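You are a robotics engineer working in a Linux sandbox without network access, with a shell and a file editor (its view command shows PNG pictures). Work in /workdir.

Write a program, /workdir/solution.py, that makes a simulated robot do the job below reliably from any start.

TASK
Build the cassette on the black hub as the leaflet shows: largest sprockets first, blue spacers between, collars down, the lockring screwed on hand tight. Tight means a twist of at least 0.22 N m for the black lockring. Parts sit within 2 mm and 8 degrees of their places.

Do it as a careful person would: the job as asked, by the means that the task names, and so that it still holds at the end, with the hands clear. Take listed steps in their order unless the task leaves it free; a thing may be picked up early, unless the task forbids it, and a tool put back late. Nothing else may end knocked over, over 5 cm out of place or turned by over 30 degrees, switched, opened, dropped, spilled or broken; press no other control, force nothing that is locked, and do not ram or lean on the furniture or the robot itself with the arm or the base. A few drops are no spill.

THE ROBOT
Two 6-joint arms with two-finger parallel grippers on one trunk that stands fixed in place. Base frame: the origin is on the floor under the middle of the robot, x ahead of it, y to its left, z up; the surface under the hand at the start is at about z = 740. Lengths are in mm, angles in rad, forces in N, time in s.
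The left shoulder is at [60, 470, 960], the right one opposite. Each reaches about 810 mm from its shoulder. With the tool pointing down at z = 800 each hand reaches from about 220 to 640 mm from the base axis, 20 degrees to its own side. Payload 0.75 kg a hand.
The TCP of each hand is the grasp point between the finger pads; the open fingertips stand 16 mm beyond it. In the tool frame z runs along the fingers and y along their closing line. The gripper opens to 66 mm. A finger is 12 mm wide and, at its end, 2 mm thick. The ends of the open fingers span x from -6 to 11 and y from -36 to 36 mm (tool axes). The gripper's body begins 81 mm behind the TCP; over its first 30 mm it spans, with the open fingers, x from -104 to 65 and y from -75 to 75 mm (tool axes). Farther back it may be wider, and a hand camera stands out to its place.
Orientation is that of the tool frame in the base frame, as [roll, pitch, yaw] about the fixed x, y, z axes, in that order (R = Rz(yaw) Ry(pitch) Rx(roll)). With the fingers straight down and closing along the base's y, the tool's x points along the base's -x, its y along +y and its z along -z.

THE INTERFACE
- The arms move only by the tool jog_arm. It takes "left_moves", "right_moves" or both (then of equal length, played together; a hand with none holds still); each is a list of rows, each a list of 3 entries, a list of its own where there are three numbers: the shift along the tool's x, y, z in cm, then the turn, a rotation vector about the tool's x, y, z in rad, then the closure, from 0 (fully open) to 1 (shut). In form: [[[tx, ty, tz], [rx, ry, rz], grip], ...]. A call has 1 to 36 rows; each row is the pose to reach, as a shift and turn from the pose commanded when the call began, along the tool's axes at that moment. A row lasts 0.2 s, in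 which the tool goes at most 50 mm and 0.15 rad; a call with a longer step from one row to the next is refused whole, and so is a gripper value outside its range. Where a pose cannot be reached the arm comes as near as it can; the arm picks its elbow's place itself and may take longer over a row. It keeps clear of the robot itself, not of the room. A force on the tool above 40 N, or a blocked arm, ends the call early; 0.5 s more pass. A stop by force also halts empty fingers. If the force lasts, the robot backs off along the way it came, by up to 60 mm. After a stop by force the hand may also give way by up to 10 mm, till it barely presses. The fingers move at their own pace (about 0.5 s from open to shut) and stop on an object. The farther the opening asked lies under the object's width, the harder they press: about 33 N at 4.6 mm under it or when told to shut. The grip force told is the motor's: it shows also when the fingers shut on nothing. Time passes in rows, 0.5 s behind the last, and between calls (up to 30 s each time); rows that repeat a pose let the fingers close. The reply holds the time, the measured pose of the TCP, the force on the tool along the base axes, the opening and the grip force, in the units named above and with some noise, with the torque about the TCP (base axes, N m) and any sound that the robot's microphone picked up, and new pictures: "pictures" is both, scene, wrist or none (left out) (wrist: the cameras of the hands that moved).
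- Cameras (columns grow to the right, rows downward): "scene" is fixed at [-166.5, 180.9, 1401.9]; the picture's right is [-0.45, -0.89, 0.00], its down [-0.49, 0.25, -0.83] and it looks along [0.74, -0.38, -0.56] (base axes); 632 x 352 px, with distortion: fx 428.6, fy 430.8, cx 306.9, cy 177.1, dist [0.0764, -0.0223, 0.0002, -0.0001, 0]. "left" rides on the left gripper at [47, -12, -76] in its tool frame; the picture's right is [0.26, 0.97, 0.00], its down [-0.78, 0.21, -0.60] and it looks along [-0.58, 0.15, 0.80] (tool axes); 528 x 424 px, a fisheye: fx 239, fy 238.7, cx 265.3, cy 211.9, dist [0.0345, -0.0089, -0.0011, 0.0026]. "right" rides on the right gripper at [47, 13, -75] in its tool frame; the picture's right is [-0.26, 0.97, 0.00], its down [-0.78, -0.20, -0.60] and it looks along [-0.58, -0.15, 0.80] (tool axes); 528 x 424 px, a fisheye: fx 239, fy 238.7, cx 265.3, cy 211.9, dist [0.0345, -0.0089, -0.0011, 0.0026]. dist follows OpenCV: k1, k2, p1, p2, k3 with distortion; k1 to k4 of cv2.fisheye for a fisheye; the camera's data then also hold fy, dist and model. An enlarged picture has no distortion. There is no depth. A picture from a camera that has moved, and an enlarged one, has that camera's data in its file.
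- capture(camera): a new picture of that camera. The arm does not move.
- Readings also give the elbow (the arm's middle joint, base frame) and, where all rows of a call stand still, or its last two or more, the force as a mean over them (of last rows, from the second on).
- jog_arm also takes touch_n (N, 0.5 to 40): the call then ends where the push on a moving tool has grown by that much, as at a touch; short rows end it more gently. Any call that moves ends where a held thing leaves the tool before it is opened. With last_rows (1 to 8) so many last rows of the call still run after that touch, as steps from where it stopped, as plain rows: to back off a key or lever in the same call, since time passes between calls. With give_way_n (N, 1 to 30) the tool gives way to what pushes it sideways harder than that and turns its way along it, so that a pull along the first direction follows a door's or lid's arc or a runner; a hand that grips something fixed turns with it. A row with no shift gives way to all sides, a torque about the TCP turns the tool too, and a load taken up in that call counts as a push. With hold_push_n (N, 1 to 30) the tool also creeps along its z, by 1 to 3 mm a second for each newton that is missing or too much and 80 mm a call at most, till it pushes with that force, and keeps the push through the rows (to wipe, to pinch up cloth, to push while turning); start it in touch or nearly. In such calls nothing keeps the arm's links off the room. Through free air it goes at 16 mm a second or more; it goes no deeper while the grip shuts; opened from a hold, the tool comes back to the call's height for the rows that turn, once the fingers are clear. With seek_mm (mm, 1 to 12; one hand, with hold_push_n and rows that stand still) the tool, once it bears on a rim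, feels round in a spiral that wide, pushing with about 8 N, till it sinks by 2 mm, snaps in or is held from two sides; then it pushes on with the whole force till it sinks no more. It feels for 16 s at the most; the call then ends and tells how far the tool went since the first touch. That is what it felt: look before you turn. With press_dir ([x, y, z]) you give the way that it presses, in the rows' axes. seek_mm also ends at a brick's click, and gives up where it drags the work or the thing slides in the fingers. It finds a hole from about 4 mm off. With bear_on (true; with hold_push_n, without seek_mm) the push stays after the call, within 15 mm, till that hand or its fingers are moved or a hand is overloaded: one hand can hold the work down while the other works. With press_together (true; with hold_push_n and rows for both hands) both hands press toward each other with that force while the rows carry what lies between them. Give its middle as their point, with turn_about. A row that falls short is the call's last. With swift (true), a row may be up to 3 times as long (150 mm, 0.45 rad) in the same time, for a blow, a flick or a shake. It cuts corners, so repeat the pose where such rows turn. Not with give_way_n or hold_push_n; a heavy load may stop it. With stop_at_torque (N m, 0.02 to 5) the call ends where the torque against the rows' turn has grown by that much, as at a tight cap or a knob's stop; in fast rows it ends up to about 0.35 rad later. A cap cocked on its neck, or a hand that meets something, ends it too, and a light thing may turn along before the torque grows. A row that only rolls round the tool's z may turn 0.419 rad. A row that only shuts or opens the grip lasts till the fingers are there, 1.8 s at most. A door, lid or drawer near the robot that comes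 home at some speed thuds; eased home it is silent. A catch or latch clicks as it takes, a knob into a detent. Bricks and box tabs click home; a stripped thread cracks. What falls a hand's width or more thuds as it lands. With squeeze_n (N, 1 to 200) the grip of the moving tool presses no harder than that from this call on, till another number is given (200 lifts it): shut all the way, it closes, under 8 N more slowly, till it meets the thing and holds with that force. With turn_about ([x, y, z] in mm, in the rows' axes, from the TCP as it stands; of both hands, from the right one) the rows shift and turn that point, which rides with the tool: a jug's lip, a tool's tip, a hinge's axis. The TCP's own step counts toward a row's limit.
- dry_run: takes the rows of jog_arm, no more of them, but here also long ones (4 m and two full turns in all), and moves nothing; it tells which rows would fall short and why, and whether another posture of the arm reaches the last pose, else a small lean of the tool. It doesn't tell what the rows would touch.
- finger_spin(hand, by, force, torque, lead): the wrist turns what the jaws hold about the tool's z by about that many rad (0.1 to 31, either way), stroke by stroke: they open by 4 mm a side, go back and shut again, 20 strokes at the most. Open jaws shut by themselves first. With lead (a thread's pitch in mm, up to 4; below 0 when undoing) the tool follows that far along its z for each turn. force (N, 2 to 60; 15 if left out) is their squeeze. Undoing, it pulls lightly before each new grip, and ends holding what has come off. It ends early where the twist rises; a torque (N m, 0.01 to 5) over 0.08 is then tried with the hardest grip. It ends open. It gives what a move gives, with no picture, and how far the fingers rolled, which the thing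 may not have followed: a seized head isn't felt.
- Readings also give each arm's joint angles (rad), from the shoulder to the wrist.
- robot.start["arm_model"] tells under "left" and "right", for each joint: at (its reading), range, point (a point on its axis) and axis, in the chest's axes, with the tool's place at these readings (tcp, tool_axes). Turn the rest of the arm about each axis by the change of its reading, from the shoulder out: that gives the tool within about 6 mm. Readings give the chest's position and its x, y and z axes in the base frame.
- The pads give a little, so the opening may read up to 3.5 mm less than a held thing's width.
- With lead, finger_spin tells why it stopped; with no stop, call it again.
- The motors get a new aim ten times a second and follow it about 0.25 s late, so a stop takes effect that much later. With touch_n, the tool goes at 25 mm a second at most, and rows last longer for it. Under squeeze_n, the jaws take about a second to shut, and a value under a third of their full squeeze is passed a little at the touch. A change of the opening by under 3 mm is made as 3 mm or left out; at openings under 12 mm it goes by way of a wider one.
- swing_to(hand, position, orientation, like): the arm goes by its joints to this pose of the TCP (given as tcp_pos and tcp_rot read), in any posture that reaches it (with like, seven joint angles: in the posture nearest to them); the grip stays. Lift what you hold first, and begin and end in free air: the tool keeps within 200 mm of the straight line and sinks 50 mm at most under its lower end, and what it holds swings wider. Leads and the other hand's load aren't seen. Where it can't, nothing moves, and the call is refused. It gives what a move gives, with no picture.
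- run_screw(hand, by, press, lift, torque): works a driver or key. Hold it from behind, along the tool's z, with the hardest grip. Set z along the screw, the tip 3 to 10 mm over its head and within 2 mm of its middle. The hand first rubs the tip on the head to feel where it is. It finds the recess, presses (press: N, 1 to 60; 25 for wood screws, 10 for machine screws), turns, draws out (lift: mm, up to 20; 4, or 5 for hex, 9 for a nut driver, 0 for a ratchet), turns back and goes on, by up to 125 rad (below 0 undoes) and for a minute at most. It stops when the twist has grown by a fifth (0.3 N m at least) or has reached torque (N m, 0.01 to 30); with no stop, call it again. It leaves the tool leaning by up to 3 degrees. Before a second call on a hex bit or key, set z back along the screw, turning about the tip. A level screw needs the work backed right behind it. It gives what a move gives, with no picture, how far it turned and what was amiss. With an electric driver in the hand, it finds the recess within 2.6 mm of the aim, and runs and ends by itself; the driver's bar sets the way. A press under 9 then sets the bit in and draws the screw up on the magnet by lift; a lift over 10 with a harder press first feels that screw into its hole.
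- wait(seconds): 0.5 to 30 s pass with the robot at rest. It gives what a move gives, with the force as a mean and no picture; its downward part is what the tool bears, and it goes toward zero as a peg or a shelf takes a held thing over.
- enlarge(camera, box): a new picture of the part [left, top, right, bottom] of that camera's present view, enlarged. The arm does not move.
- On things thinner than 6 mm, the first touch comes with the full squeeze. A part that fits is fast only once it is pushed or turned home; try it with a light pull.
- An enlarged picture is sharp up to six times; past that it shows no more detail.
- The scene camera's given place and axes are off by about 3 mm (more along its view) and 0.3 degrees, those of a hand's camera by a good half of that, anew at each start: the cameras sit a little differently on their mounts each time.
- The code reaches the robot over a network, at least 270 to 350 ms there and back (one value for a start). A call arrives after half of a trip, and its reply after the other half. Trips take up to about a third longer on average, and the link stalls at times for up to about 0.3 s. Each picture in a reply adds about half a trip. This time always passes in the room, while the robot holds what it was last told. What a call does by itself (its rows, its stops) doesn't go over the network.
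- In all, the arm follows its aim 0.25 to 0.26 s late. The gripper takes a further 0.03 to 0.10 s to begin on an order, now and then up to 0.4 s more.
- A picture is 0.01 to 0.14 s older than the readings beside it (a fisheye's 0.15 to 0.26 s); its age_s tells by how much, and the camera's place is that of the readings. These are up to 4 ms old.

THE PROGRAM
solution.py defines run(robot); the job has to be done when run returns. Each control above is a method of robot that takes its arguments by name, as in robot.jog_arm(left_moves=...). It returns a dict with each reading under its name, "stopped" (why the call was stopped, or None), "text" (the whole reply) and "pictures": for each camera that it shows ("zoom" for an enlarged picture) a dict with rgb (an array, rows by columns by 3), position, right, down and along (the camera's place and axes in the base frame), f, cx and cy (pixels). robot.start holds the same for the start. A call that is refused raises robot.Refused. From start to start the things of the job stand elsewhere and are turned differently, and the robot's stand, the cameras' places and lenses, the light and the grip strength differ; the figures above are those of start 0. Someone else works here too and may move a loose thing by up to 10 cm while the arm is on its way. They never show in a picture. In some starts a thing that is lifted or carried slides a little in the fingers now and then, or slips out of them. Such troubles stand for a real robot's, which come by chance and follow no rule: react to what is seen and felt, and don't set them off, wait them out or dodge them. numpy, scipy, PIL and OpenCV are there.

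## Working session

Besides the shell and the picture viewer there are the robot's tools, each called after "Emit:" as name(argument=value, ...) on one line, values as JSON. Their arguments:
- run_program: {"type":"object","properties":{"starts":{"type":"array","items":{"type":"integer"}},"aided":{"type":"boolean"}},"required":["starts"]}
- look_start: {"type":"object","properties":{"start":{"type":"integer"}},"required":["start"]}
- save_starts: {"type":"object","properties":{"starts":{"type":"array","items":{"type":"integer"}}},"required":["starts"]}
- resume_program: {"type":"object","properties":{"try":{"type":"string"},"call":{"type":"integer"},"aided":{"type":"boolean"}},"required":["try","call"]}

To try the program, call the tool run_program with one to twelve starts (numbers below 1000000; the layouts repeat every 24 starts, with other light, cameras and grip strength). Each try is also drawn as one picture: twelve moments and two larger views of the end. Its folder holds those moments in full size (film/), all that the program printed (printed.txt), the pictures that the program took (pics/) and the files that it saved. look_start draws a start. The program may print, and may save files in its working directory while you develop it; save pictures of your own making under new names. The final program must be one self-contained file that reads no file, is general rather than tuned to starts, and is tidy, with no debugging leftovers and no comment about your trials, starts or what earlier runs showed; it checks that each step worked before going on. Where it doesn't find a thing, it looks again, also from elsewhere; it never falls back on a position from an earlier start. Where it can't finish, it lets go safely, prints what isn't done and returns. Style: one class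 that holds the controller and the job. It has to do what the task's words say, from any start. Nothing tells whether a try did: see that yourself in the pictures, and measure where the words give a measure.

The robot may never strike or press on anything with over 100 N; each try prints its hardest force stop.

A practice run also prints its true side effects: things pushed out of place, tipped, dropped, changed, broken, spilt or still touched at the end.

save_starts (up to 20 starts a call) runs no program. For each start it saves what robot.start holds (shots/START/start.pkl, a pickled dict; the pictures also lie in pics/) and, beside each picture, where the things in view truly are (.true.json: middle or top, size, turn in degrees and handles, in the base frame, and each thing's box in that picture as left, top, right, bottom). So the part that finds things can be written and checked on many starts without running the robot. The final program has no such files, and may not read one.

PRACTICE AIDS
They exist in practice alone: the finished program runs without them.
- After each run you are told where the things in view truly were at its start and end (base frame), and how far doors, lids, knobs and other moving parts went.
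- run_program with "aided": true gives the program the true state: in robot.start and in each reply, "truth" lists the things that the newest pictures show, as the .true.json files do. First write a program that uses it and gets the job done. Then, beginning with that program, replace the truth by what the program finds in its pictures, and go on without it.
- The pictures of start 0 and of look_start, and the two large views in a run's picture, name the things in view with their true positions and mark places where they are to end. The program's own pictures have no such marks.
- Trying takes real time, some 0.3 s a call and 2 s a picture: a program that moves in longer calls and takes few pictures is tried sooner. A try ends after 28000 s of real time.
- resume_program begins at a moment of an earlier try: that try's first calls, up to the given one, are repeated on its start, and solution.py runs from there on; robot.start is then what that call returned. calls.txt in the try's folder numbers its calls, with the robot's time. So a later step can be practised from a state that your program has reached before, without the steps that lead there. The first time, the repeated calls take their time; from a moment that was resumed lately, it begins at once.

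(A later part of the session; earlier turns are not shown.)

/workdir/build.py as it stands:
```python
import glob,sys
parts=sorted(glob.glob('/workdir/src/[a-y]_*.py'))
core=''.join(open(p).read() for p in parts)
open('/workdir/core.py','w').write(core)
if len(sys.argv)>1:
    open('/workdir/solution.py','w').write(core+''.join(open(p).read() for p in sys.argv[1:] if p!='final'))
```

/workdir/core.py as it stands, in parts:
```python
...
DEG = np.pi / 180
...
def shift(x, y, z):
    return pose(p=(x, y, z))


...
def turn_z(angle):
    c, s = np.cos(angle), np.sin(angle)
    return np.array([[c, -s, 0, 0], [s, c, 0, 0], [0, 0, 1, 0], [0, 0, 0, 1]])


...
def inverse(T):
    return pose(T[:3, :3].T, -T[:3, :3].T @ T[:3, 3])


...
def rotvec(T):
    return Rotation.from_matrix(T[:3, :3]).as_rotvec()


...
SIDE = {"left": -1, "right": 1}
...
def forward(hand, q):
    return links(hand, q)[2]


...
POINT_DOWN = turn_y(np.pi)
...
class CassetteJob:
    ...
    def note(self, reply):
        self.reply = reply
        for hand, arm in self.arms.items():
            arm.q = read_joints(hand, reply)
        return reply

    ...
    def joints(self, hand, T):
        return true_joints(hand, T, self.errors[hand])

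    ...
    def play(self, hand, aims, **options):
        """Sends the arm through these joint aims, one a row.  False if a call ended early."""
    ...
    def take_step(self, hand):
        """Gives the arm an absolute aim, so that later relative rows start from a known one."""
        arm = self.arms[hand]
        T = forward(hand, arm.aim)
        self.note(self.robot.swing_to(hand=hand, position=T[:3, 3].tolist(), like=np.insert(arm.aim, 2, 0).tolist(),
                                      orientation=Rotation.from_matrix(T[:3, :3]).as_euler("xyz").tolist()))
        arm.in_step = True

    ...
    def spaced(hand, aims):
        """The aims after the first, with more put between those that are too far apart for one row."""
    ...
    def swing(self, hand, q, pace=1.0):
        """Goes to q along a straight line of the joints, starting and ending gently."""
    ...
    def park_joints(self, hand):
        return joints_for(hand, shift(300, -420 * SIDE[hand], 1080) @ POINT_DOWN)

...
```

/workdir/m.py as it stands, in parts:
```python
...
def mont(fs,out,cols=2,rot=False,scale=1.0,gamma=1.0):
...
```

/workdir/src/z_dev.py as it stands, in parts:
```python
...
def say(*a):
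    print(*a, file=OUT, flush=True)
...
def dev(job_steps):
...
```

```bash
cd /workdir && cat runs/011_start0/dev.txt
```

```text
right scale [1.    8.559 3.675 1.    1.    1.   ] [14.797 43.25  51.36   0.    84.779 -2.392]
right app 1 2 [-0.092  0.14   0.125 -0.14  -0.199 -0.231] [ 0.011  0.173 -0.115 -0.045  0.254 -0.03 ]
right app 1 2 [-0.176  0.043  0.387 -0.097 -0.342 -0.087] [ 0.001  0.144 -0.375 -0.071  0.507 -0.016]
right app 1 2 [-0.147  0.452  0.076 -0.171 -0.055 -0.218] [ 0.034  0.193 -0.037 -0.097  0.201  0.014]
right app 1 2 [-0.042  0.344  0.046 -0.216 -0.36  -0.028] [ 0.004  0.068 -0.003  0.088  0.199 -0.003]
right app 1 2 [-0.12   0.162  0.242 -0.091 -0.374 -0.2  ] [ 0.019  0.056  0.022 -0.111  0.226  0.006]
right app 1 6 [-0.154  0.426 -0.018 -0.162 -0.412 -0.221] [ 0.036  0.071  0.028 -0.13   0.301 -0.011]
right app 1 6 [-0.118 -0.006  0.512 -0.233 -0.223 -0.247] [-0.02   0.11   0.061 -0.005  0.021  0.023]
right app 1 6 [-0.063  0.461 -0.11  -0.197 -0.105  0.062] [-0.009  0.058  0.062  0.047  0.287 -0.025]
right app 1 6 [-0.046  0.505  0.152 -0.157  0.29  -0.118] [ 0.012  0.031 -0.005 -0.045 -0.134 -0.001]
right app 1 6 [ 0.039  0.092  0.527 -0.392 -0.297 -0.002] [-0.011  0.127 -0.17   0.194  0.05  -0.018]
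right app -1 2 [ 0.141  2.969 -0.095  0.176  0.812 -0.026] [-0.017 -0.054  0.371 -0.032 -0.52  -0.007]
right app -1 2 [ 0.293  3.399 -0.514 -0.015  0.832  0.438] [-0.048 -0.248  0.366  0.287 -0.298 -0.101]
right app -1 2 [ 0.12   2.332  1.635  0.216 -0.155  0.014] [ 0.002 -0.109  0.026 -0.071 -0.093  0.006]
right app -1 2 [0.092 2.707 1.038 0.404 0.168 0.088] [-0.008 -0.027 -0.104 -0.175 -0.069  0.005]
right app -1 2 [ 0.114  3.48  -0.235  0.055  0.764  0.224] [-0.024 -0.052 -0.038 -0.003 -0.109 -0.016]
right app -1 6 [0.188 3.073 0.323 0.149 0.532 0.202] [ 0.007 -0.011  0.002  0.002 -0.221  0.041]
right app -1 6 [ 0.23   2.851  0.666 -0.02   0.175  0.148] [-0.117 -0.21   0.059  0.009 -0.131 -0.116]
right app -1 6 [0.112 2.857 0.411 0.219 0.106 0.161] [ 0.013 -0.355  0.422 -0.174 -0.27   0.003]
right app -1 6 [ 0.32   2.669  0.712 -0.022  0.005  0.497] [-0.078  0.025 -0.127 -0.004  0.32  -0.093]
right app -1 6 [ 0.103  3.23  -0.056  0.103  0.57  -0.011] [-0.03  -0.272 -0.049 -0.023  0.165  0.103]
right pulse 0.8 1 [0.12 0.96 0.24 0.16 0.16 0.16] [-0.008  0.001  0.026 -0.005  0.09  -0.005]
right pulse 0.8 -1 [-0.12 -0.96 -0.24 -0.16 -0.16 -0.16] [ 0.005 -0.05   0.334 -0.006  0.201  0.003]
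right pulse 1.0 1 [0.15  1.044 0.3   0.2   0.2   0.2  ] [-0.005  0.02  -0.003  0.01   0.205 -0.09 ]
right pulse 1.0 -1 [-0.15  -1.044 -0.3   -0.2   -0.2   -0.2  ] [-0.027 -0.091  0.439 -0.028 -0.353  0.069]
right pulse 1.2 1 [0.18  1.128 0.36  0.24  0.24  0.24 ] [-0.001  0.007  0.177  0.026 -0.005 -0.002]
right pulse 1.2 -1 [-0.18  -1.128 -0.36  -0.24  -0.24  -0.24 ] [ 0.014  0.022 -0.296 -0.108  0.267 -0.082]
right pulse 1.4 1 [0.21  1.212 0.42  0.28  0.28  0.28 ] [ 0.087 -0.035 -0.376  0.087  0.43   0.109]
right pulse 1.4 -1 [-0.21  -1.212 -0.42  -0.28  -0.28  -0.28 ] [-0.008  0.026  0.392 -0.096 -0.309  0.   ]
right pulse 1.6 1 [0.24  1.296 0.48  0.32  0.32  0.32 ] [ 0.025 -0.073  0.19   0.109 -0.099  0.009]
right pulse 1.6 -1 [-0.24  -1.296 -0.48  -0.32  -0.32  -0.32 ] [-0.007 -0.023  0.763 -0.116 -0.588 -0.031]
right pulse 1.8 1 [0.27 1.38 0.54 0.36 0.36 0.36] [ 0.101 -0.035  0.389 -0.006  0.029  0.142]
right pulse 1.8 -1 [-0.27 -1.38 -0.54 -0.36 -0.36 -0.36] [-0.12  -0.088  0.264  0.031 -0.241 -0.04 ]
right pulse 2.0 1 [0.3   1.464 0.6   0.4   0.4   0.4  ] [0.019 0.024 0.131 0.078 0.181 0.008]
right pulse 2.0 -1 [-0.3   -1.464 -0.6   -0.4   -0.4   -0.4  ] [-0.085 -0.081  0.34  -0.101 -0.579 -0.087]
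right pulse 2.3 1 [0.345 1.59  0.69  0.46  0.46  0.46 ] [ 0.071 -0.032  0.632  0.132 -0.401  0.079]
right pulse 2.3 -1 [-0.345 -1.59  -0.69  -0.46  -0.46  -0.46 ] [-0.097 -0.031  0.497 -0.115 -0.38  -0.093]
right pulse 2.6 1 [0.39  1.716 0.78  0.52  0.52  0.52 ] [-0.023  0.006  0.466  0.218  0.022  0.025]
right pulse 2.6 -1 [-0.39  -1.716 -0.78  -0.52  -0.52  -0.52 ] [-0.182  0.023 -0.502 -0.12   0.422 -0.24 ]
right pulse 3.0 1 [0.45  1.884 0.9   0.6   0.6   0.6  ] [-0.067  0.414 -0.227  0.19   0.626  0.011]
right pulse 3.0 -1 [-0.45  -1.884 -0.9   -0.6   -0.6   -0.6  ] [-0.242  0.036 -0.352 -0.146 -0.165 -0.295]
right pulse 3.5 1 [0.525 2.094 1.05  0.7   0.7   0.7  ] [ 0.094  0.753 -0.001  0.165  0.209  0.123]
right pulse 3.5 -1 [-0.525 -2.094 -1.05  -0.7   -0.7   -0.7  ] [-0.092 -0.219 -0.021 -0.178 -0.209 -0.033]
left scale [1.    7.648 3.417 1.    1.    1.   ] [  62.284   33.617   96.696 -128.576   54.225   53.761]
left app 1 2 [-0.051  0.347 -0.101 -0.017 -0.283 -0.226] [ 0.046  0.087  0.031  0.302  0.029 -0.302]
left app 1 2 [-0.078  0.298 -0.049  0.095 -0.452 -0.216] [ 0.07   0.107  0.027 -0.121  0.098  0.163]
left app 1 2 [-0.114  0.387 -0.188 -0.068 -0.28  -0.066] [ 0.041  0.181  0.086 -0.005  0.072 -0.309]
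left app 1 2 [-0.143  0.288 -0.214  0.127 -0.619 -0.491] [-0.012  0.12   0.064 -0.126  0.042  0.183]
left app 1 2 [-0.182  0.289  0.237 -0.126 -0.303  0.164] [ 0.093  0.213 -0.027  0.3    0.127 -0.478]
left app 1 6 [-0.13   0.619 -0.372  0.063 -0.207 -0.171] [ 0.008  0.031  0.106  0.134  0.049 -0.456]
left app 1 6 [-0.24   0.2    0.115 -0.344 -0.45   0.115] [ 0.095  0.14  -0.008  0.386  0.046 -0.414]
left app 1 6 [-0.257  0.273 -0.063 -0.087 -0.341 -0.088] [ 0.001  0.034  0.083  0.028  0.02  -0.087]
left app 1 6 [-0.046  0.152  0.089  0.271 -0.368 -0.368] [ 0.004  0.067 -0.02  -0.024  0.004 -0.096]
left app 1 6 [-0.032  0.392 -0.094  0.213 -0.114 -0.388] [-0.008  0.011  0.118  0.058 -0.041 -0.37 ]
left app -1 2 [0.115 2.565 0.96  0.318 0.056 0.053] [ 0.009 -0.069 -0.102 -0.162  0.082  0.221]
left app -1 2 [ 0.168  2.706  0.656  0.648  0.225 -0.126] [-0.069 -0.033 -0.074  0.082 -0.125 -0.173]
left app -1 2 [ 0.112  2.509  0.941  0.528  0.229 -0.045] [-0.054 -0.023 -0.015 -0.01  -0.006 -0.221]
left app -1 2 [0.215 2.697 1.1   0.379 0.562 0.336] [-0.015 -0.107 -0.001 -0.102 -0.124 -0.074]
left app -1 2 [0.113 3.275 0.301 0.322 0.334 0.066] [-0.045 -0.27  -0.096  0.002 -0.283 -0.145]
left app -1 6 [0.167 2.793 0.668 0.334 0.102 0.089] [-0.059 -0.057 -0.039  0.095 -0.042 -0.227]
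left app -1 6 [0.004 2.696 0.946 0.123 0.093 0.354] [-0.009 -0.112 -0.046 -0.009 -0.14  -0.217]
left app -1 6 [ 0.122  2.613  0.681  0.526  0.07  -0.127] [ 0.027 -0.092  0.004 -0.057  0.1    0.114]
left app -1 6 [ 0.248  2.579  0.602  0.784  0.069 -0.509] [-0.004 -0.034 -0.047 -0.026  0.045  0.394]
left app -1 6 [0.036 2.761 0.745 0.071 0.058 0.143] [-0.01  -0.074 -0.019  0.076 -0.049  0.065]
left pulse 0.8 1 [0.12 0.96 0.24 0.16 0.16 0.16] [0.003 0.016 0.012 0.101 0.011 0.087]
left pulse 0.8 -1 [-0.12 -0.96 -0.24 -0.16 -0.16 -0.16] [ 0.016 -0.02  -0.021  0.131 -0.112 -0.132]
left pulse 1.0 1 [0.15  1.044 0.3   0.2   0.2   0.2  ] [-0.001  0.01   0.023  0.16  -0.001 -0.043]
left pulse 1.0 -1 [-0.15  -1.044 -0.3   -0.2   -0.2   -0.2  ] [ 0.004 -0.011 -0.014  0.109 -0.096 -0.206]
left pulse 1.2 1 [0.18  1.128 0.36  0.24  0.24  0.24 ] [-0.024 -0.017  0.17   0.08  -0.004  0.073]
left pulse 1.2 -1 [-0.18  -1.128 -0.36  -0.24  -0.24  -0.24 ] [ 0.004 -0.01  -0.013  0.029 -0.007 -0.12 ]
left pulse 1.4 1 [0.21  1.212 0.42  0.28  0.28  0.28 ] [-0.008 -0.044  0.354  0.08  -0.022  0.055]
left pulse 1.4 -1 [-0.21  -1.212 -0.42  -0.28  -0.28  -0.28 ] [ 0.007 -0.011 -0.013  0.224 -0.044 -0.282]
left pulse 1.6 1 [0.24  1.296 0.48  0.32  0.32  0.32 ] [0.132 0.017 0.079 0.284 0.016 0.121]
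left pulse 1.6 -1 [-0.24  -1.296 -0.48  -0.32  -0.32  -0.32 ] [-0.013 -0.014  0.002 -0.005  0.002 -0.13 ]
left pulse 1.8 1 [0.27 1.38 0.54 0.36 0.36 0.36] [ 0.031 -0.002 -0.015  0.176 -0.02   0.094]
left pulse 1.8 -1 [-0.27 -1.38 -0.54 -0.36 -0.36 -0.36] [-0.087 -0.035 -0.02   0.106 -0.126  0.01 ]
left pulse 2.0 1 [0.3   1.464 0.6   0.4   0.4   0.4  ] [ 0.028  0.026  0.263  0.246  0.032 -0.09 ]
left pulse 2.0 -1 [-0.3   -1.464 -0.6   -0.4   -0.4   -0.4  ] [-0.015 -0.057  0.084 -0.017 -0.116 -0.005]
left pulse 2.3 1 [0.345 1.59  0.69  0.46  0.46  0.46 ] [ 0.047  0.031  0.197  0.098  0.045 -0.117]
left pulse 2.3 -1 [-0.345 -1.59  -0.69  -0.46  -0.46  -0.46 ] [-0.029 -0.071 -0.163  0.28  -0.149 -0.328]
left pulse 2.6 1 [0.39  1.716 0.78  0.52  0.52  0.52 ] [ 0.128  0.105 -0.009  0.437 -0.004 -0.351]
left pulse 2.6 -1 [-0.39  -1.716 -0.78  -0.52  -0.52  -0.52 ] [-0.089 -0.009 -0.32   0.069 -0.077 -0.175]
left pulse 3.0 1 [0.45  1.884 0.9   0.6   0.6   0.6  ] [ 0.137  0.169  0.046  0.596  0.058 -0.532]
left pulse 3.0 -1 [-0.45  -1.884 -0.9   -0.6   -0.6   -0.6  ] [-0.117 -0.058 -0.366  0.006 -0.188  0.001]
left pulse 3.5 1 [0.525 2.094 1.05  0.7   0.7   0.7  ] [ 0.221  0.199  0.127  0.729 -0.014 -0.673]
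left pulse 3.5 -1 [-0.525 -2.094 -1.05  -0.7   -0.7   -0.7  ] [-0.047 -0.103 -0.52   0.196 -0.138  0.052]
```

```bash
cd /workdir && cat > x2.py <<'E'
def steps(j):
    for hand in SIDE: j.take_step(hand)
    for hand, T in (('right', shift(590, -330, 910) @ turn_z(0.3) @ POINT_DOWN),):
        a = j.arms[hand]
        j.swing(hand, j.park_joints(hand)); q0 = j.joints(hand, T); j.swing(hand, q0)
        aim = q0 + np.r_[0, -1.5, -0.3, 0, 0, 0] * DEG
        back = np.r_[1.0, 3.5, 1.5, 1.5, 1.5, 1.5] * DEG
        fwd = np.r_[0.15, 1.2, 0.3, 0.2, 0.2, 0.2] * DEG
        def rep(tag):
            A = forward(hand, a.q); B = forward(hand, q0)
            say(tag, (a.q - a.aim) / DEG, A[:3, 3] - B[:3, 3], rotvec(A @ inverse(B)) / DEG, j.reply.get('right_mean force'))
        for tail in (0, 6):
            for k in range(6):
                aims = [aim - back] * 2 + [aim + fwd - (back + fwd) * (1 - (i + 1) / 4) for i in range(4)] + [aim + fwd] * tail
                j.play(hand, j.spaced(hand, [a.aim] + aims)); rep('same %d' % tail)
        for k in range(8):
            j.play(hand, [a.aim]); rep('hold1')
        for k in range(4):
            j.play(hand, [a.aim] * 10); rep('hold10')
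        for k in range(4):
            j.note(j.robot.wait(seconds=2)); rep('wait')
        for k in range(6):
            j.play(hand, j.spaced(hand, [a.aim, aim - back, aim - back])); a.aim = aim + fwd; j.take_step(hand); rep('swing')
        for k in range(25):
            j.play(hand, [a.aim + np.r_[0.03, 0.05, 0.05, 0.05, 0.05, 0.05] * DEG]); rep('ramp')
        j.swing(hand, j.park_joints(hand))
run = dev(steps)
E
python3 build.py src/z_dev.py x2.py
```

```text
(no output)
```

Emit:
run_program(starts=[0])

```text
start 0: the program ran to its end; ended at 123 s after 73 calls; force stops 0; side effects: none; picture: runs/012_start0/film.png
truly, at the start (base frame, mm): sprocket cluster middle [429.0, 17.0, 812.0], turned 105.0 degrees; blue spacer middle [427.0, -197.0, 763.0], turned -98.0 degrees; twenty-one-tooth sprocket middle [405.0, 94.0, 794.0], turned 15.0 degrees; blue spacer middle [404.0, -365.0, 763.0], turned -98.0 degrees; nineteen-tooth sprocket middle [437.0, -21.0, 790.0], turned 15.0 degrees; blue spacer middle [499.0, -292.0, 763.0], turned -98.0 degrees; seventeen-tooth sprocket middle [396.0, 133.0, 786.0], turned 15.0 degrees; fifteen-tooth sprocket middle [418.0, 57.0, 782.0], turned -75.0 degrees; thirteen-tooth sprocket middle [510.0, -208.0, 764.0], turned -98.0 degrees; eleven-tooth sprocket middle [416.0, -281.0, 764.0], turned -98.0 degrees; black lockring middle [488.0, -377.0, 757.0], turned -98.0 degrees; sprocket holder middle [418.0, 56.0, 759.0], turned -75.0 degrees; peg board middle [457.0, -287.0, 752.0], turned -98.0 degrees
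truly, at the end (base frame, mm): sprocket cluster middle [429.0, 17.0, 812.0], turned 105.0 degrees; blue spacer middle [427.0, -197.0, 763.0], turned -98.0 degrees; twenty-one-tooth sprocket middle [405.0, 94.0, 794.0], turned 15.0 degrees; blue spacer middle [404.0, -365.0, 763.0], turned -98.0 degrees; nineteen-tooth sprocket middle [437.0, -21.0, 790.0], turned 15.0 degrees; blue spacer middle [499.0, -292.0, 763.0], turned -98.0 degrees; seventeen-tooth sprocket middle [396.0, 133.0, 786.0], turned 15.0 degrees; fifteen-tooth sprocket middle [418.0, 57.0, 782.0], turned -75.0 degrees; thirteen-tooth sprocket middle [510.0, -208.0, 764.0], turned -98.0 degrees; eleven-tooth sprocket middle [416.0, -281.0, 764.0], turned -98.0 degrees; black lockring middle [488.0, -377.0, 757.0], turned -98.0 degrees; sprocket holder middle [418.0, 56.0, 759.0], turned -75.0 degrees; peg board middle [457.0, -287.0, 752.0], turned -98.0 degrees; yellow scrap tray middle [620.0, 290.0, 755.0], turned -90.0 degrees
```

```bash
cd /workdir && cat runs/012_start0/dev.txt
```

```text
same 0 [-0.065  0.381  0.253 -0.284 -0.392  0.05 ] [-0.511  0.407 -2.101] [-0.115  0.116 -0.157] None
same 0 [-0.002 -0.031  0.646 -0.202 -0.394  0.024] [-1.901  0.953 -0.211] [-0.031  0.117 -0.076] None
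same 0 [-0.135  0.231  0.112 -0.199 -0.226 -0.307] [-0.322  0.072  0.071] [-0.004  0.017  0.122] None
same 0 [-0.019  0.007  0.657 -0.372 -0.604 -0.09 ] [-1.068  0.4   -0.627] [-0.154 -0.083  0.036] None
same 0 [-0.046  0.069  0.468 -0.279 -0.46  -0.192] [-0.9    0.506 -0.234] [-0.07  -0.043  0.102] None
same 0 [ 0.019  0.239  0.316 -0.172 -0.273  0.103] [-1.346  1.423 -1.078] [-0.017  0.185 -0.136] None
same 6 [-0.036  0.205  0.402 -0.162 -0.3   -0.192] [-1.427  0.89  -1.203] [-0.017  0.21   0.103] [2.06, 0.23, 3.17]
same 6 [-0.143  0.674 -0.382 -0.09   0.057  0.   ] [ 0.169  0.511 -1.592] [ 0.044  0.269 -0.202] [-2.48, -0.98, 1.32]
same 6 [-0.024  0.468  0.045 -0.286 -0.202 -0.1  ] [-0.529  0.798 -1.848] [-0.136  0.182  0.033] [-0.55, -0.56, 1.81]
same 6 [-0.137  0.153  0.843 -0.17  -0.49  -0.184] [-2.168 -0.339 -2.996] [-0.075  0.399 -0.006] [-4.04, -1.38, 1.5]
same 6 [-0.087  0.351  0.619 -0.096 -0.405 -0.182] [-1.956  0.482 -3.729] [-0.019  0.477  0.037] [-3.72, -1.43, 0.91]
same 6 [-0.062  0.267  0.342  0.01  -0.367 -0.299] [-1.111  1.335 -1.474] [0.165 0.191 0.169] [2.03, 0.09, 3.09]
hold1 [-0.056  0.287  0.435  0.009 -0.388 -0.3  ] [-1.422  1.301 -2.147] [0.14  0.278 0.175] [1.32, 0.07, 3.05]
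hold1 [-0.043  0.27   0.45   0.01  -0.372 -0.301] [-1.556  1.408 -2.074] [0.138 0.293 0.191] [0.81, -0.17, 2.71]
hold1 [-0.03   0.343  0.446  0.    -0.343 -0.236] [-1.72   1.449 -2.747] [0.104 0.385 0.139] [0.16, -0.51, 2.59]
hold1 [-0.028  0.34   0.527  0.    -0.382 -0.235] [-1.898  1.424 -3.136] [0.094 0.422 0.139] [-0.61, -0.64, 2.19]
hold1 [-0.017  0.363  0.539  0.002 -0.379 -0.228] [-2.002  1.51  -3.423] [0.086 0.46  0.143] [-0.76, -0.56, 2.27]
hold1 [-0.015  0.375  0.552  0.002 -0.376 -0.227] [-2.08   1.512 -3.61 ] [0.079 0.488 0.144] [-1.33, -0.45, 2.06]
hold1 [-0.005  0.389  0.562  0.004 -0.372 -0.22 ] [-2.172  1.594 -3.791] [0.073 0.515 0.147] [-1.32, -0.58, 2.01]
hold1 [-0.003  0.39   0.572  0.003 -0.362 -0.219] [-2.247  1.591 -3.859] [0.067 0.536 0.148] [-1.98, -0.75, 1.59]
hold10 [ 0.045  0.435  0.634 -0.001 -0.407 -0.183] [-2.489  1.99  -4.607] [0.047 0.594 0.16 ] [-1.94, -0.73, 1.48]
hold10 [ 0.02   0.47   0.653  0.108 -0.395 -0.182] [-2.664  2.086 -5.034] [0.136 0.685 0.125] [-2.59, -0.65, 1.39]
hold10 [ 0.02   0.534  0.627  0.108 -0.406 -0.182] [-2.585  2.109 -5.518] [0.128 0.712 0.125] [-2.69, -0.84, 1.0]
hold10 [ 0.023  0.565  0.648  0.106 -0.38  -0.182] [-2.788  2.076 -5.922] [0.106 0.787 0.127] [-2.76, -0.82, 0.78]
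wait [ 0.031  0.562  0.671  0.107 -0.378 -0.181] [-2.898  2.123 -6.017] [0.102 0.809 0.133] [-2.72, -0.94, 0.86]
wait [ 0.031  0.646  0.653  0.106 -0.379 -0.181] [-2.901  2.124 -6.725] [0.084 0.871 0.134] [-2.72, -0.83, 0.57]
wait [ 0.064  0.649  0.666  0.109 -0.371 -0.183] [-3.063  2.412 -6.82 ] [0.081 0.895 0.169] [-2.68, -0.85, 0.66]
wait [ 0.064  0.66   0.702  0.109 -0.396 -0.183] [-3.126  2.394 -7.11 ] [0.074 0.916 0.169] [-2.45, -0.77, 0.64]
swing [-0.05   0.269  0.055 -0.34  -0.371 -0.306] [0.273 0.559 0.02 ] [-0.099 -0.178  0.217] None
swing [-0.173  0.277  0.043 -0.065 -0.382 -0.133] [ 0.404  0.358 -0.002] [ 0.171 -0.121 -0.101] None
swing [-0.117  0.057  0.416 -0.197 -0.412 -0.205] [-0.753  0.142  0.156] [ 0.013 -0.038  0.038] None
swing [-0.191  0.265  0.047  0.01  -0.369 -0.307] [0.333 0.437 0.095] [ 0.241 -0.099  0.049] None
swing [-0.225  0.252  0.024  0.015 -0.284 -0.472] [0.222 0.085 0.333] [ 0.231 -0.05   0.18 ] None
swing [-0.123  0.535 -0.466 -0.232  0.042 -0.243] [0.718 0.348 0.182] [-0.034  0.002  0.073] None
ramp [-0.097  0.486 -0.137 -0.263  0.027 -0.23 ] [-0.984  0.516 -1.816] [-0.122  0.409  0.064] None
ramp [-0.11   0.456  0.024 -0.101 -0.044 -0.286] [-1.963  1.186 -3.104] [0.029 0.666 0.07 ] None
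ramp [-0.136  0.4    0.368 -0.159 -0.157 -0.337] [-3.256  0.854 -5.105] [-0.063  0.978  0.074] None
ramp [-0.17   0.347  0.258  0.047  0.128 -0.387] [-4.365  1.437 -4.741] [0.115 1.305 0.05 ] None
ramp [-0.161  0.325  0.297 -0.009  0.052 -0.37 ] [-4.74   1.699 -5.48 ] [0.084 1.394 0.022] None
ramp [-0.081  0.277  0.359 -0.061 -0.114 -0.309] [-5.054  2.701 -6.08 ] [0.082 1.391 0.021] None
ramp [-0.079  0.519  0.19   0.03  -0.051 -0.345] [-5.444  3.416 -8.233] [0.143 1.704 0.027] None
ramp [-0.109  0.462  0.247 -0.019 -0.121 -0.396] [-5.788  3.329 -8.724] [0.123 1.782 0.027] None
ramp [-0.123  0.392  0.673 -0.047 -0.377 -0.358] [ -6.985   3.232 -10.985] [ 0.078  2.028 -0.051] None
ramp [-0.146  0.341  0.621 -0.092 -0.313 -0.057] [ -7.384   3.221 -10.956] [ 0.051  2.137 -0.394] None
ramp [-0.093  0.312  0.572 -0.133 -0.363 -0.111] [ -7.624   3.997 -11.165] [ 0.052  2.162 -0.309] None
ramp [-0.104  0.336  0.518 -0.017 -0.176 -0.103] [ -8.677   4.497 -11.819] [ 0.13   2.502 -0.362] None
ramp [-0.125  0.284  0.558 -0.02  -0.168 -0.186] [ -9.286   4.586 -12.242] [ 0.136  2.654 -0.325] None
ramp [-0.069  0.274  0.459 -0.065 -0.193 -0.191] [ -9.44    5.413 -12.371] [ 0.134  2.671 -0.283] None
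ramp [-0.067  0.475  0.361  0.002  0.045 -0.196] [-10.66    5.811 -14.455] [ 0.115  3.176 -0.306] None
ramp [-0.048  0.379  0.547 -0.052 -0.186 -0.229] [-11.057   6.166 -15.236] [ 0.107  3.183 -0.277] None
ramp [-0.034  0.417  0.409 -0.093 -0.06  -0.248] [-11.51    6.505 -15.601] [ 0.067  3.356 -0.263] None
ramp [-0.06   0.35   0.445 -0.142 -0.151 -0.296] [-11.71    6.499 -15.881] [ 0.06   3.383 -0.262] None
ramp [-0.011  0.304  0.395 -0.183 -0.204  0.259] [-11.914   7.241 -15.922] [ 0.054  3.389 -0.79 ] None
ramp [-0.036  0.539  0.215 -0.088  0.186  0.212] [-13.325   7.433 -17.86 ] [ 0.031  4.    -0.798] None
ramp [-0.076  0.491  0.178 -0.095  0.134  0.153] [-13.387   7.468 -17.946] [ 0.068  4.025 -0.803] None
ramp [-0.096  0.455  0.139 -0.142  0.08   0.109] [-13.46    7.557 -18.129] [ 0.066  4.046 -0.8  ] None
ramp [ 0.032  0.398  0.184 -0.194  0.027  0.222] [-14.225   8.876 -18.543] [ 0.031  4.127 -0.806] None
ramp [-0.     0.366  0.121 -0.038  0.06   0.163] [-14.66    9.48  -18.614] [ 0.204  4.269 -0.816] None
ramp [-0.041  0.346  0.371 -0.086  0.008  0.144] [-15.857   9.043 -20.388] [ 0.115  4.584 -0.862] None
```

```bash
cd /workdir && cat > x2.py <<'E'
def steps(j):
    for hand in SIDE: j.take_step(hand)
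    for hand, T in (('right', shift(590, -330, 910) @ POINT_DOWN),):
        a = j.arms[hand]
        j.swing(hand, j.park_joints(hand)); q0 = j.joints(hand, T); j.swing(hand, q0)
        j.note(j.robot.wait(seconds=20))
        B = forward(hand, a.q)
        def rep(tag):
            r = j.note(j.robot.wait(seconds=1))
            A = forward(hand, a.q)
            say(tag, (a.q - a.aim) / DEG, A[:3, 3] - B[:3, 3], r.get('right_mean force'), r['right_ft_force'], r['right_moment'])
        def jog(rows):
            j.note(j.robot.jog_arm(right_moves=[[list(r[:3]), list(r[3:]), 0] for r in rows]))
        for k in range(5): rep('wait')
        say(j.reply['text'])
        for k in range(5): jog([[0] * 6]); rep('zero')
        for k in range(8): jog([[0.001 * (-1) ** k, 0, 0, 0, 0, 0]]); rep('0.01mm')
        for k in range(8): jog([[0.02 * (-1) ** k, 0, 0, 0, 0, 0]]); rep('0.2mm')
        for k in range(8): jog([[0.02 * (1 if k < 4 else -1), 0, 0, 0, 0, 0]]); rep('0.2mm run')
        for k in range(8): jog([[0, 0, 0.4, 0, 0, 0], [0] * 6]); rep('z4 and back')
        for k in range(8): jog([[0, 0, 0.4 * (-1) ** k, 0, 0, 0]]); rep('z4')
        for k in range(8): j.take_step(hand); rep('swing')
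        j.swing(hand, j.park_joints(hand))
run = dev(steps)
E
python3 build.py src/z_dev.py x2.py
```

```text
(no output)
```

Emit:
run_program(starts=[0])

```text
start 0: the program ran to its end; ended at 200 s after 120 calls; force stops 0; side effects: none; picture: runs/013_start0/film.png
truly, at the start (base frame, mm): sprocket cluster middle [429.0, 17.0, 812.0], turned 105.0 degrees; blue spacer middle [427.0, -197.0, 763.0], turned -98.0 degrees; twenty-one-tooth sprocket middle [405.0, 94.0, 794.0], turned 15.0 degrees; blue spacer middle [404.0, -365.0, 763.0], turned -98.0 degrees; nineteen-tooth sprocket middle [437.0, -21.0, 790.0], turned 15.0 degrees; blue spacer middle [499.0, -292.0, 763.0], turned -98.0 degrees; seventeen-tooth sprocket middle [396.0, 133.0, 786.0], turned 15.0 degrees; fifteen-tooth sprocket middle [418.0, 57.0, 782.0], turned -75.0 degrees; thirteen-tooth sprocket middle [510.0, -208.0, 764.0], turned -98.0 degrees; eleven-tooth sprocket middle [416.0, -281.0, 764.0], turned -98.0 degrees; black lockring middle [488.0, -377.0, 757.0], turned -98.0 degrees; sprocket holder middle [418.0, 56.0, 759.0], turned -75.0 degrees; peg board middle [457.0, -287.0, 752.0], turned -98.0 degrees
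truly, at the end (base frame, mm): sprocket cluster middle [429.0, 17.0, 812.0], turned 105.0 degrees; blue spacer middle [427.0, -197.0, 763.0], turned -98.0 degrees; twenty-one-tooth sprocket middle [405.0, 94.0, 794.0], turned 15.0 degrees; blue spacer middle [404.0, -365.0, 763.0], turned -98.0 degrees; nineteen-tooth sprocket middle [437.0, -21.0, 790.0], turned 15.0 degrees; blue spacer middle [499.0, -292.0, 763.0], turned -98.0 degrees; seventeen-tooth sprocket middle [396.0, 133.0, 786.0], turned 15.0 degrees; fifteen-tooth sprocket middle [418.0, 57.0, 782.0], turned -75.0 degrees; thirteen-tooth sprocket middle [510.0, -208.0, 764.0], turned -98.0 degrees; eleven-tooth sprocket middle [416.0, -281.0, 764.0], turned -98.0 degrees; black lockring middle [488.0, -377.0, 757.0], turned -98.0 degrees; sprocket holder middle [418.0, 56.0, 759.0], turned -75.0 degrees; peg board middle [457.0, -287.0, 752.0], turned -98.0 degrees; yellow scrap tray middle [620.0, 290.0, 755.0], turned -90.0 degrees
```

```bash
cd /workdir && cat runs/013_start0/dev.txt
```

```text
wait [-0.1    1.509  0.493  0.091 -0.106  0.017] [0.073 0.017 0.121] [2.73, 0.94, -0.36] [2.4, 0.6, 0.0] [-0.03, 0.01, -0.01]
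wait [-0.1    1.501  0.49   0.091 -0.1    0.017] [0.069 0.016 0.209] [2.41, 0.84, -0.22] [2.6, 0.8, 0.4] [-0.04, 0.01, -0.03]
wait [-0.1    1.493  0.488  0.091 -0.094  0.017] [0.065 0.014 0.297] [2.36, 0.96, -0.25] [2.7, 0.9, -1.0] [-0.05, -0.02, -0.02]
wait [-0.1    1.485  0.485  0.091 -0.088  0.017] [0.06  0.013 0.386] [2.34, 0.88, -0.39] [1.9, 0.0, 0.0] [0.0, -0.01, -0.03]
wait [-0.097  1.471  0.493  0.091 -0.077  0.017] [-0.001  0.023  0.479] [2.35, 0.47, -0.01] [2.6, 0.3, -0.9] [-0.02, 0.01, -0.05]
t: 41.3
left_tcp_pos: [338.3, 103.6, 1036.3]
left_tcp_rot: [3.115, -0.02, 3.14]
left_ft_force: [-1.6, 2.1, -0.6]
left_mean force: [-1.26, 1.59, -0.01]
left_moment: [0.03, -0.03, 0.03]
left_opening: 66.0
left_gripper_force: 0.2
left_joint angles: [0.922, 0.382, 0.0, 1.122, 0.0, 1.669, 0.918]
left_elbow: [161.0, 337.1, 1216.1]
right_tcp_pos: [591.1, -329.0, 913.5]
right_tcp_rot: [3.135, 0.01, 3.138]
right_ft_force: [2.6, 0.3, -0.9]
right_mean force: [2.35, 0.47, -0.01]
right_moment: [-0.02, 0.01, -0.05]
right_opening: 66.0
right_gripper_force: 0.0
right_joint angles: [0.258, 0.752, 0.0, 0.904, 0.003, 1.475, 0.26]
right_elbow: [300.0, -406.9, 1139.2]
chest position: [-0.1, 0.1, 960.0]
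chest axes: [[1.0, 0.0, 0.0], [0.0, 1.0, 0.0], [0.0, 0.0, 1.0]]
zero [-0.098  1.435  0.519  0.091 -0.081  0.017] [-0.058  0.005  0.693] [2.12, 0.54, -0.44] [1.8, 1.0, -0.3] [0.01, 0.03, -0.01]
zero [-0.098  1.424  0.515  0.091 -0.073  0.017] [-0.061  0.004  0.812] [1.8, 0.76, -0.25] [1.9, -0.5, -1.1] [0.0, 0.0, 0.03]
zero [-0.099  1.421  0.504  0.088 -0.077  0.018] [ 0.002 -0.005  0.902] [1.91, 0.64, -0.27] [1.7, -0.2, 0.0] [-0.04, 0.03, -0.02]
zero [-0.091  1.376  0.507  0.1   -0.093  0.017] [0.046 0.13  1.316] [1.59, 0.72, -0.28] [2.4, 0.6, 0.4] [-0.03, -0.01, -0.02]
zero [-0.091  1.368  0.505  0.101 -0.088  0.017] [0.047 0.13  1.406] [1.44, 0.38, -0.53] [0.8, 0.5, -0.2] [-0.01, 0.0, -0.03]
0.01mm [-0.092  1.352  0.5    0.103 -0.078  0.017] [0.042 0.13  1.586] [1.09, 0.5, -0.37] [1.4, 0.7, 0.8] [-0.03, -0.02, -0.03]
0.01mm [-0.107  1.344  0.498  0.148 -0.072  0.016] [0.034 0.141 1.675] [0.99, 0.26, -0.21] [1.4, 0.3, -1.1] [0.0, -0.04, 0.0]
0.01mm [-0.107  1.324  0.511  0.148 -0.073  0.016] [0.006 0.134 1.797] [1.02, 0.27, -0.11] [1.7, -0.4, -0.9] [-0.03, -0.04, 0.02]
0.01mm [-0.102  1.324  0.495  0.153 -0.074  0.017] [0.05  0.213 1.881] [1.23, 0.31, -0.17] [1.3, 0.6, -0.1] [-0.03, 0.03, 0.0]
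0.01mm [-0.102  1.316  0.492  0.154 -0.068  0.017] [0.046 0.212 1.969] [1.41, 0.35, -0.31] [0.9, 0.7, -0.3] [-0.02, 0.01, -0.01]
0.01mm [-0.111  1.307  0.49   0.182 -0.067  0.013] [0.055 0.226 2.065] [0.78, 0.42, -0.15] [0.9, 0.2, -0.3] [-0.03, -0.01, -0.02]
0.01mm [-0.111  1.3    0.488  0.182 -0.061  0.013] [0.051 0.225 2.152] [0.99, 0.19, -0.22] [0.0, 0.5, 0.3] [-0.04, 0.02, -0.04]
0.01mm [-0.108  1.293  0.493  0.172 -0.086  0.014] [0.123 0.24  2.189] [1.07, 0.41, -0.28] [0.9, 0.7, 0.4] [-0.01, -0.01, -0.03]
0.2mm [-0.108  1.285  0.491  0.171 -0.084  0.014] [0.13  0.241 2.282] [0.72, 0.15, -0.44] [0.7, -0.2, 0.1] [-0.02, 0.0, 0.02]
0.2mm [-0.105  1.331  0.36   0.17  -0.009  0.015] [0.33  0.315 2.521] [-2.91, -0.93, -1.16] [-2.7, -1.2, -0.7] [0.01, -0.09, -0.03]
0.2mm [-0.104  1.314  0.355  0.167 -0.005  0.016] [0.347 0.317 2.708] [-2.2, -0.45, -0.92] [-1.9, -0.8, -1.0] [0.02, -0.06, 0.0]
0.2mm [-0.097  1.31   0.345  0.166 -0.007  0.018] [0.375 0.399 2.799] [-1.29, -0.24, -0.72] [-1.1, -0.4, -1.1] [0.05, -0.08, 0.0]
0.2mm [-0.09   1.32   0.308  0.157  0.011 -0.043] [0.442 0.45  2.9  ] [-0.92, -0.36, -0.57] [-0.1, -0.1, -0.1] [0.03, -0.02, 0.03]
0.2mm [-0.09   1.312  0.305  0.157  0.017 -0.043] [0.437 0.448 2.989] [-0.6, 0.0, -0.47] [-0.3, 0.4, 0.0] [-0.02, -0.05, -0.01]
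0.2mm [-0.079  1.3    0.31   0.159  0.026 -0.037] [0.37  0.543 3.081] [-0.33, -0.13, -0.08] [-0.7, 0.6, 0.2] [0.03, -0.04, 0.0]
0.2mm [-0.08   1.29   0.289  0.148  0.003 -0.037] [0.546 0.54  3.287] [-3.92, -1.28, -1.39] [-5.0, -1.4, -1.2] [0.06, -0.1, -0.03]
0.2mm run [-0.07   1.291  0.306  0.157  0.02  -0.031] [0.387 0.636 3.183] [2.54, 0.54, 0.45] [2.2, -0.1, 0.7] [0.03, 0.01, 0.02]
0.2mm run [-0.061  1.289  0.312  0.163  0.034 -0.025] [0.291 0.722 3.172] [1.89, 0.16, 0.31] [2.0, -0.6, 0.2] [0.02, -0.04, 0.01]
0.2mm run [-0.038  1.293  0.322  0.155  0.032 -0.009] [0.21  0.896 3.085] [1.41, 0.31, 0.25] [0.4, 0.8, 0.8] [0.0, -0.02, 0.0]
0.2mm run [-0.028  1.274  0.359  0.158  0.021 -0.003] [0.095 0.972 3.074] [1.2, 0.29, 0.15] [1.0, 0.1, 0.5] [0.02, 0.04, 0.01]
0.2mm run [-0.019  1.247  0.386  0.158  0.007  0.003] [0.039 1.047 3.194] [0.97, -0.03, 0.15] [0.7, -0.4, 0.9] [-0.03, 0.01, 0.0]
0.2mm run [-0.02   1.246  0.379  0.158  0.008  0.002] [0.066 1.043 3.236] [0.96, 0.05, 0.18] [1.1, -0.1, 0.5] [0.01, 0.0, -0.01]
0.2mm run [-0.026  1.238  0.398  0.157  0.015 -0.001] [-0.01   0.967  3.213] [4.79, 1.38, 1.03] [4.2, 1.7, 1.2] [-0.03, 0.09, -0.01]
0.2mm run [-0.033  1.223  0.479  0.163 -0.009 -0.007] [-0.212  0.863  2.927] [3.56, 1.1, 0.88] [3.7, 0.8, 1.3] [-0.04, 0.08, 0.01]
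z4 and back [-0.037  1.214  0.503  0.135 -0.195 -0.008] [0.367 0.876 2.897] [1.22, 0.25, 0.04] [1.0, 0.0, 0.1] [0.03, -0.08, 0.01]
z4 and back [-0.033  1.25   0.383  0.136 -0.108 -0.005] [0.487 0.957 3.187] [-6.2, -1.72, -1.87] [-5.7, -1.4, -2.3] [0.04, -0.23, -0.01]
z4 and back [-0.038  1.231  0.325  0.138  0.002 -0.008] [0.361 0.874 3.666] [-4.92, -1.1, -1.97] [-4.4, -1.2, -1.7] [0.1, -0.23, -0.02]
z4 and back [-0.063  1.244  0.383  0.146 -0.103 -0.026] [0.541 0.706 3.239] [0.61, 0.5, -0.38] [0.2, 0.3, -1.1] [0.02, -0.13, -0.01]
z4 and back [-0.057  1.277  0.306  0.148 -0.069 -0.022] [0.677 0.806 3.327] [-7.62, -1.88, -2.4] [-7.2, -2.8, -3.0] [0.06, -0.24, 0.02]
z4 and back [-0.066  1.235  0.333  0.15  -0.068 -0.028] [0.622 0.71  3.589] [-1.58, -0.47, -0.79] [-1.2, -0.3, -1.0] [0.03, -0.16, -0.04]
z4 and back [-0.05   1.275  0.187  0.15   0.082 -0.017] [0.599 0.86  3.967] [-8.68, -2.21, -2.49] [-8.2, -2.9, -2.2] [0.04, -0.22, 0.02]
z4 and back [-0.044  1.296  0.107  0.145  0.045 -0.013] [0.995 1.01  4.186] [-5.75, -1.57, -1.55] [-5.7, -1.1, -2.1] [0.05, -0.15, 0.0]
z4 [-0.052  1.254  0.439  0.151 -0.286 -0.019] [0.906 0.928 2.863] [7.97, 2.23, 3.07] [7.6, 1.6, 3.4] [-0.07, 0.25, -0.02]
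z4 [-0.055  1.299  0.389  0.145 -0.184 -0.021] [0.732 0.827 2.682] [-4.26, -1.02, -1.57] [-3.2, -1.1, -2.3] [0.05, -0.21, -0.06]
z4 [-0.061  1.279  0.506  0.142 -0.287 -0.025] [0.672 0.742 2.265] [6.49, 1.7, 2.64] [4.0, 2.0, 2.8] [-0.04, 0.2, -0.01]
z4 [-0.06   1.317  0.331  0.168  0.024 -0.024] [0.225 0.732 2.808] [-6.9, -1.95, -2.05] [-5.9, -2.2, -2.1] [0.06, -0.2, 0.01]
z4 [-0.045  1.304  0.496  0.145 -0.366 -0.015] [0.911 0.974 2.086] [7.32, 1.97, 3.0] [6.9, 1.3, 2.6] [-0.07, 0.24, 0.0]
z4 [-0.04   1.305  0.512  0.153 -0.291 -0.012] [0.581 0.962 1.986] [0.07, -0.02, -0.92] [0.7, 0.1, -1.0] [0.07, -0.21, 0.0]
z4 [-0.055  1.278  0.583  0.148 -0.324 -0.021] [0.484 0.769 1.868] [2.58, 0.31, 1.79] [2.3, 0.5, 1.6] [-0.07, 0.26, -0.01]
z4 [-0.02   1.333  0.412  0.16  -0.08   0.001] [0.168 1.079 2.229] [-7.83, -2.45, -2.64] [-5.2, -1.1, -2.2] [0.04, -0.15, -0.02]
swing [-0.013  1.316  0.394  0.159 -0.072  0.006] [0.207 1.157 2.491] [-3.68, -1.23, -1.35] [-3.8, -1.0, -1.5] [0.04, -0.17, 0.02]
swing [-0.035  1.345  0.313  0.156 -0.006 -0.007] [0.322 0.965 2.634] [-2.56, -0.88, -1.12] [-2.1, -1.3, -2.5] [0.06, -0.1, 0.01]
swing [-0.034  1.329  0.309  0.155  0.003 -0.007] [0.321 0.965 2.812] [-1.79, -0.54, -0.68] [-1.5, 0.4, -1.0] [0.03, -0.11, -0.02]
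swing [-0.025  1.321  0.304  0.154  0.002 -0.001] [0.324 1.054 2.907] [-1.44, -0.29, -0.58] [-1.2, -0.4, -0.1] [0.04, -0.1, 0.0]
swing [-0.025  1.313  0.302  0.153  0.004 -0.001] [0.336 1.055 3.001] [-0.93, -0.12, -0.27] [-1.1, -1.4, 0.2] [0.0, -0.07, 0.01]
swing [-0.025  1.313  0.302  0.153  0.004 -0.001] [0.336 1.055 3.001] [-0.82, -0.16, -0.34] [-0.7, -0.5, 0.1] [-0.02, -0.01, 0.03]
swing [-0.016  1.292  0.287  0.148  0.001  0.005] [0.401 1.143 3.285] [-0.31, -0.04, -0.08] [-1.3, 0.4, -0.7] [-0.01, -0.05, -0.02]
swing [-0.016  1.292  0.287  0.148  0.001  0.005] [0.401 1.143 3.285] [-0.55, -0.15, -0.19] [-0.5, 0.2, 0.0] [0.0, -0.03, 0.04]
```

```bash
cd /workdir && python3 - <<'E'
import cv2,glob,m
ims=[cv2.imread(glob.glob(f'shots/{k}/pics/*scene.png')[0])[40:352,150:480] for k in range(24)]
m.mont(ims,'v/m.png',6,scale=0.8)
E
```

```text
(no output)
```

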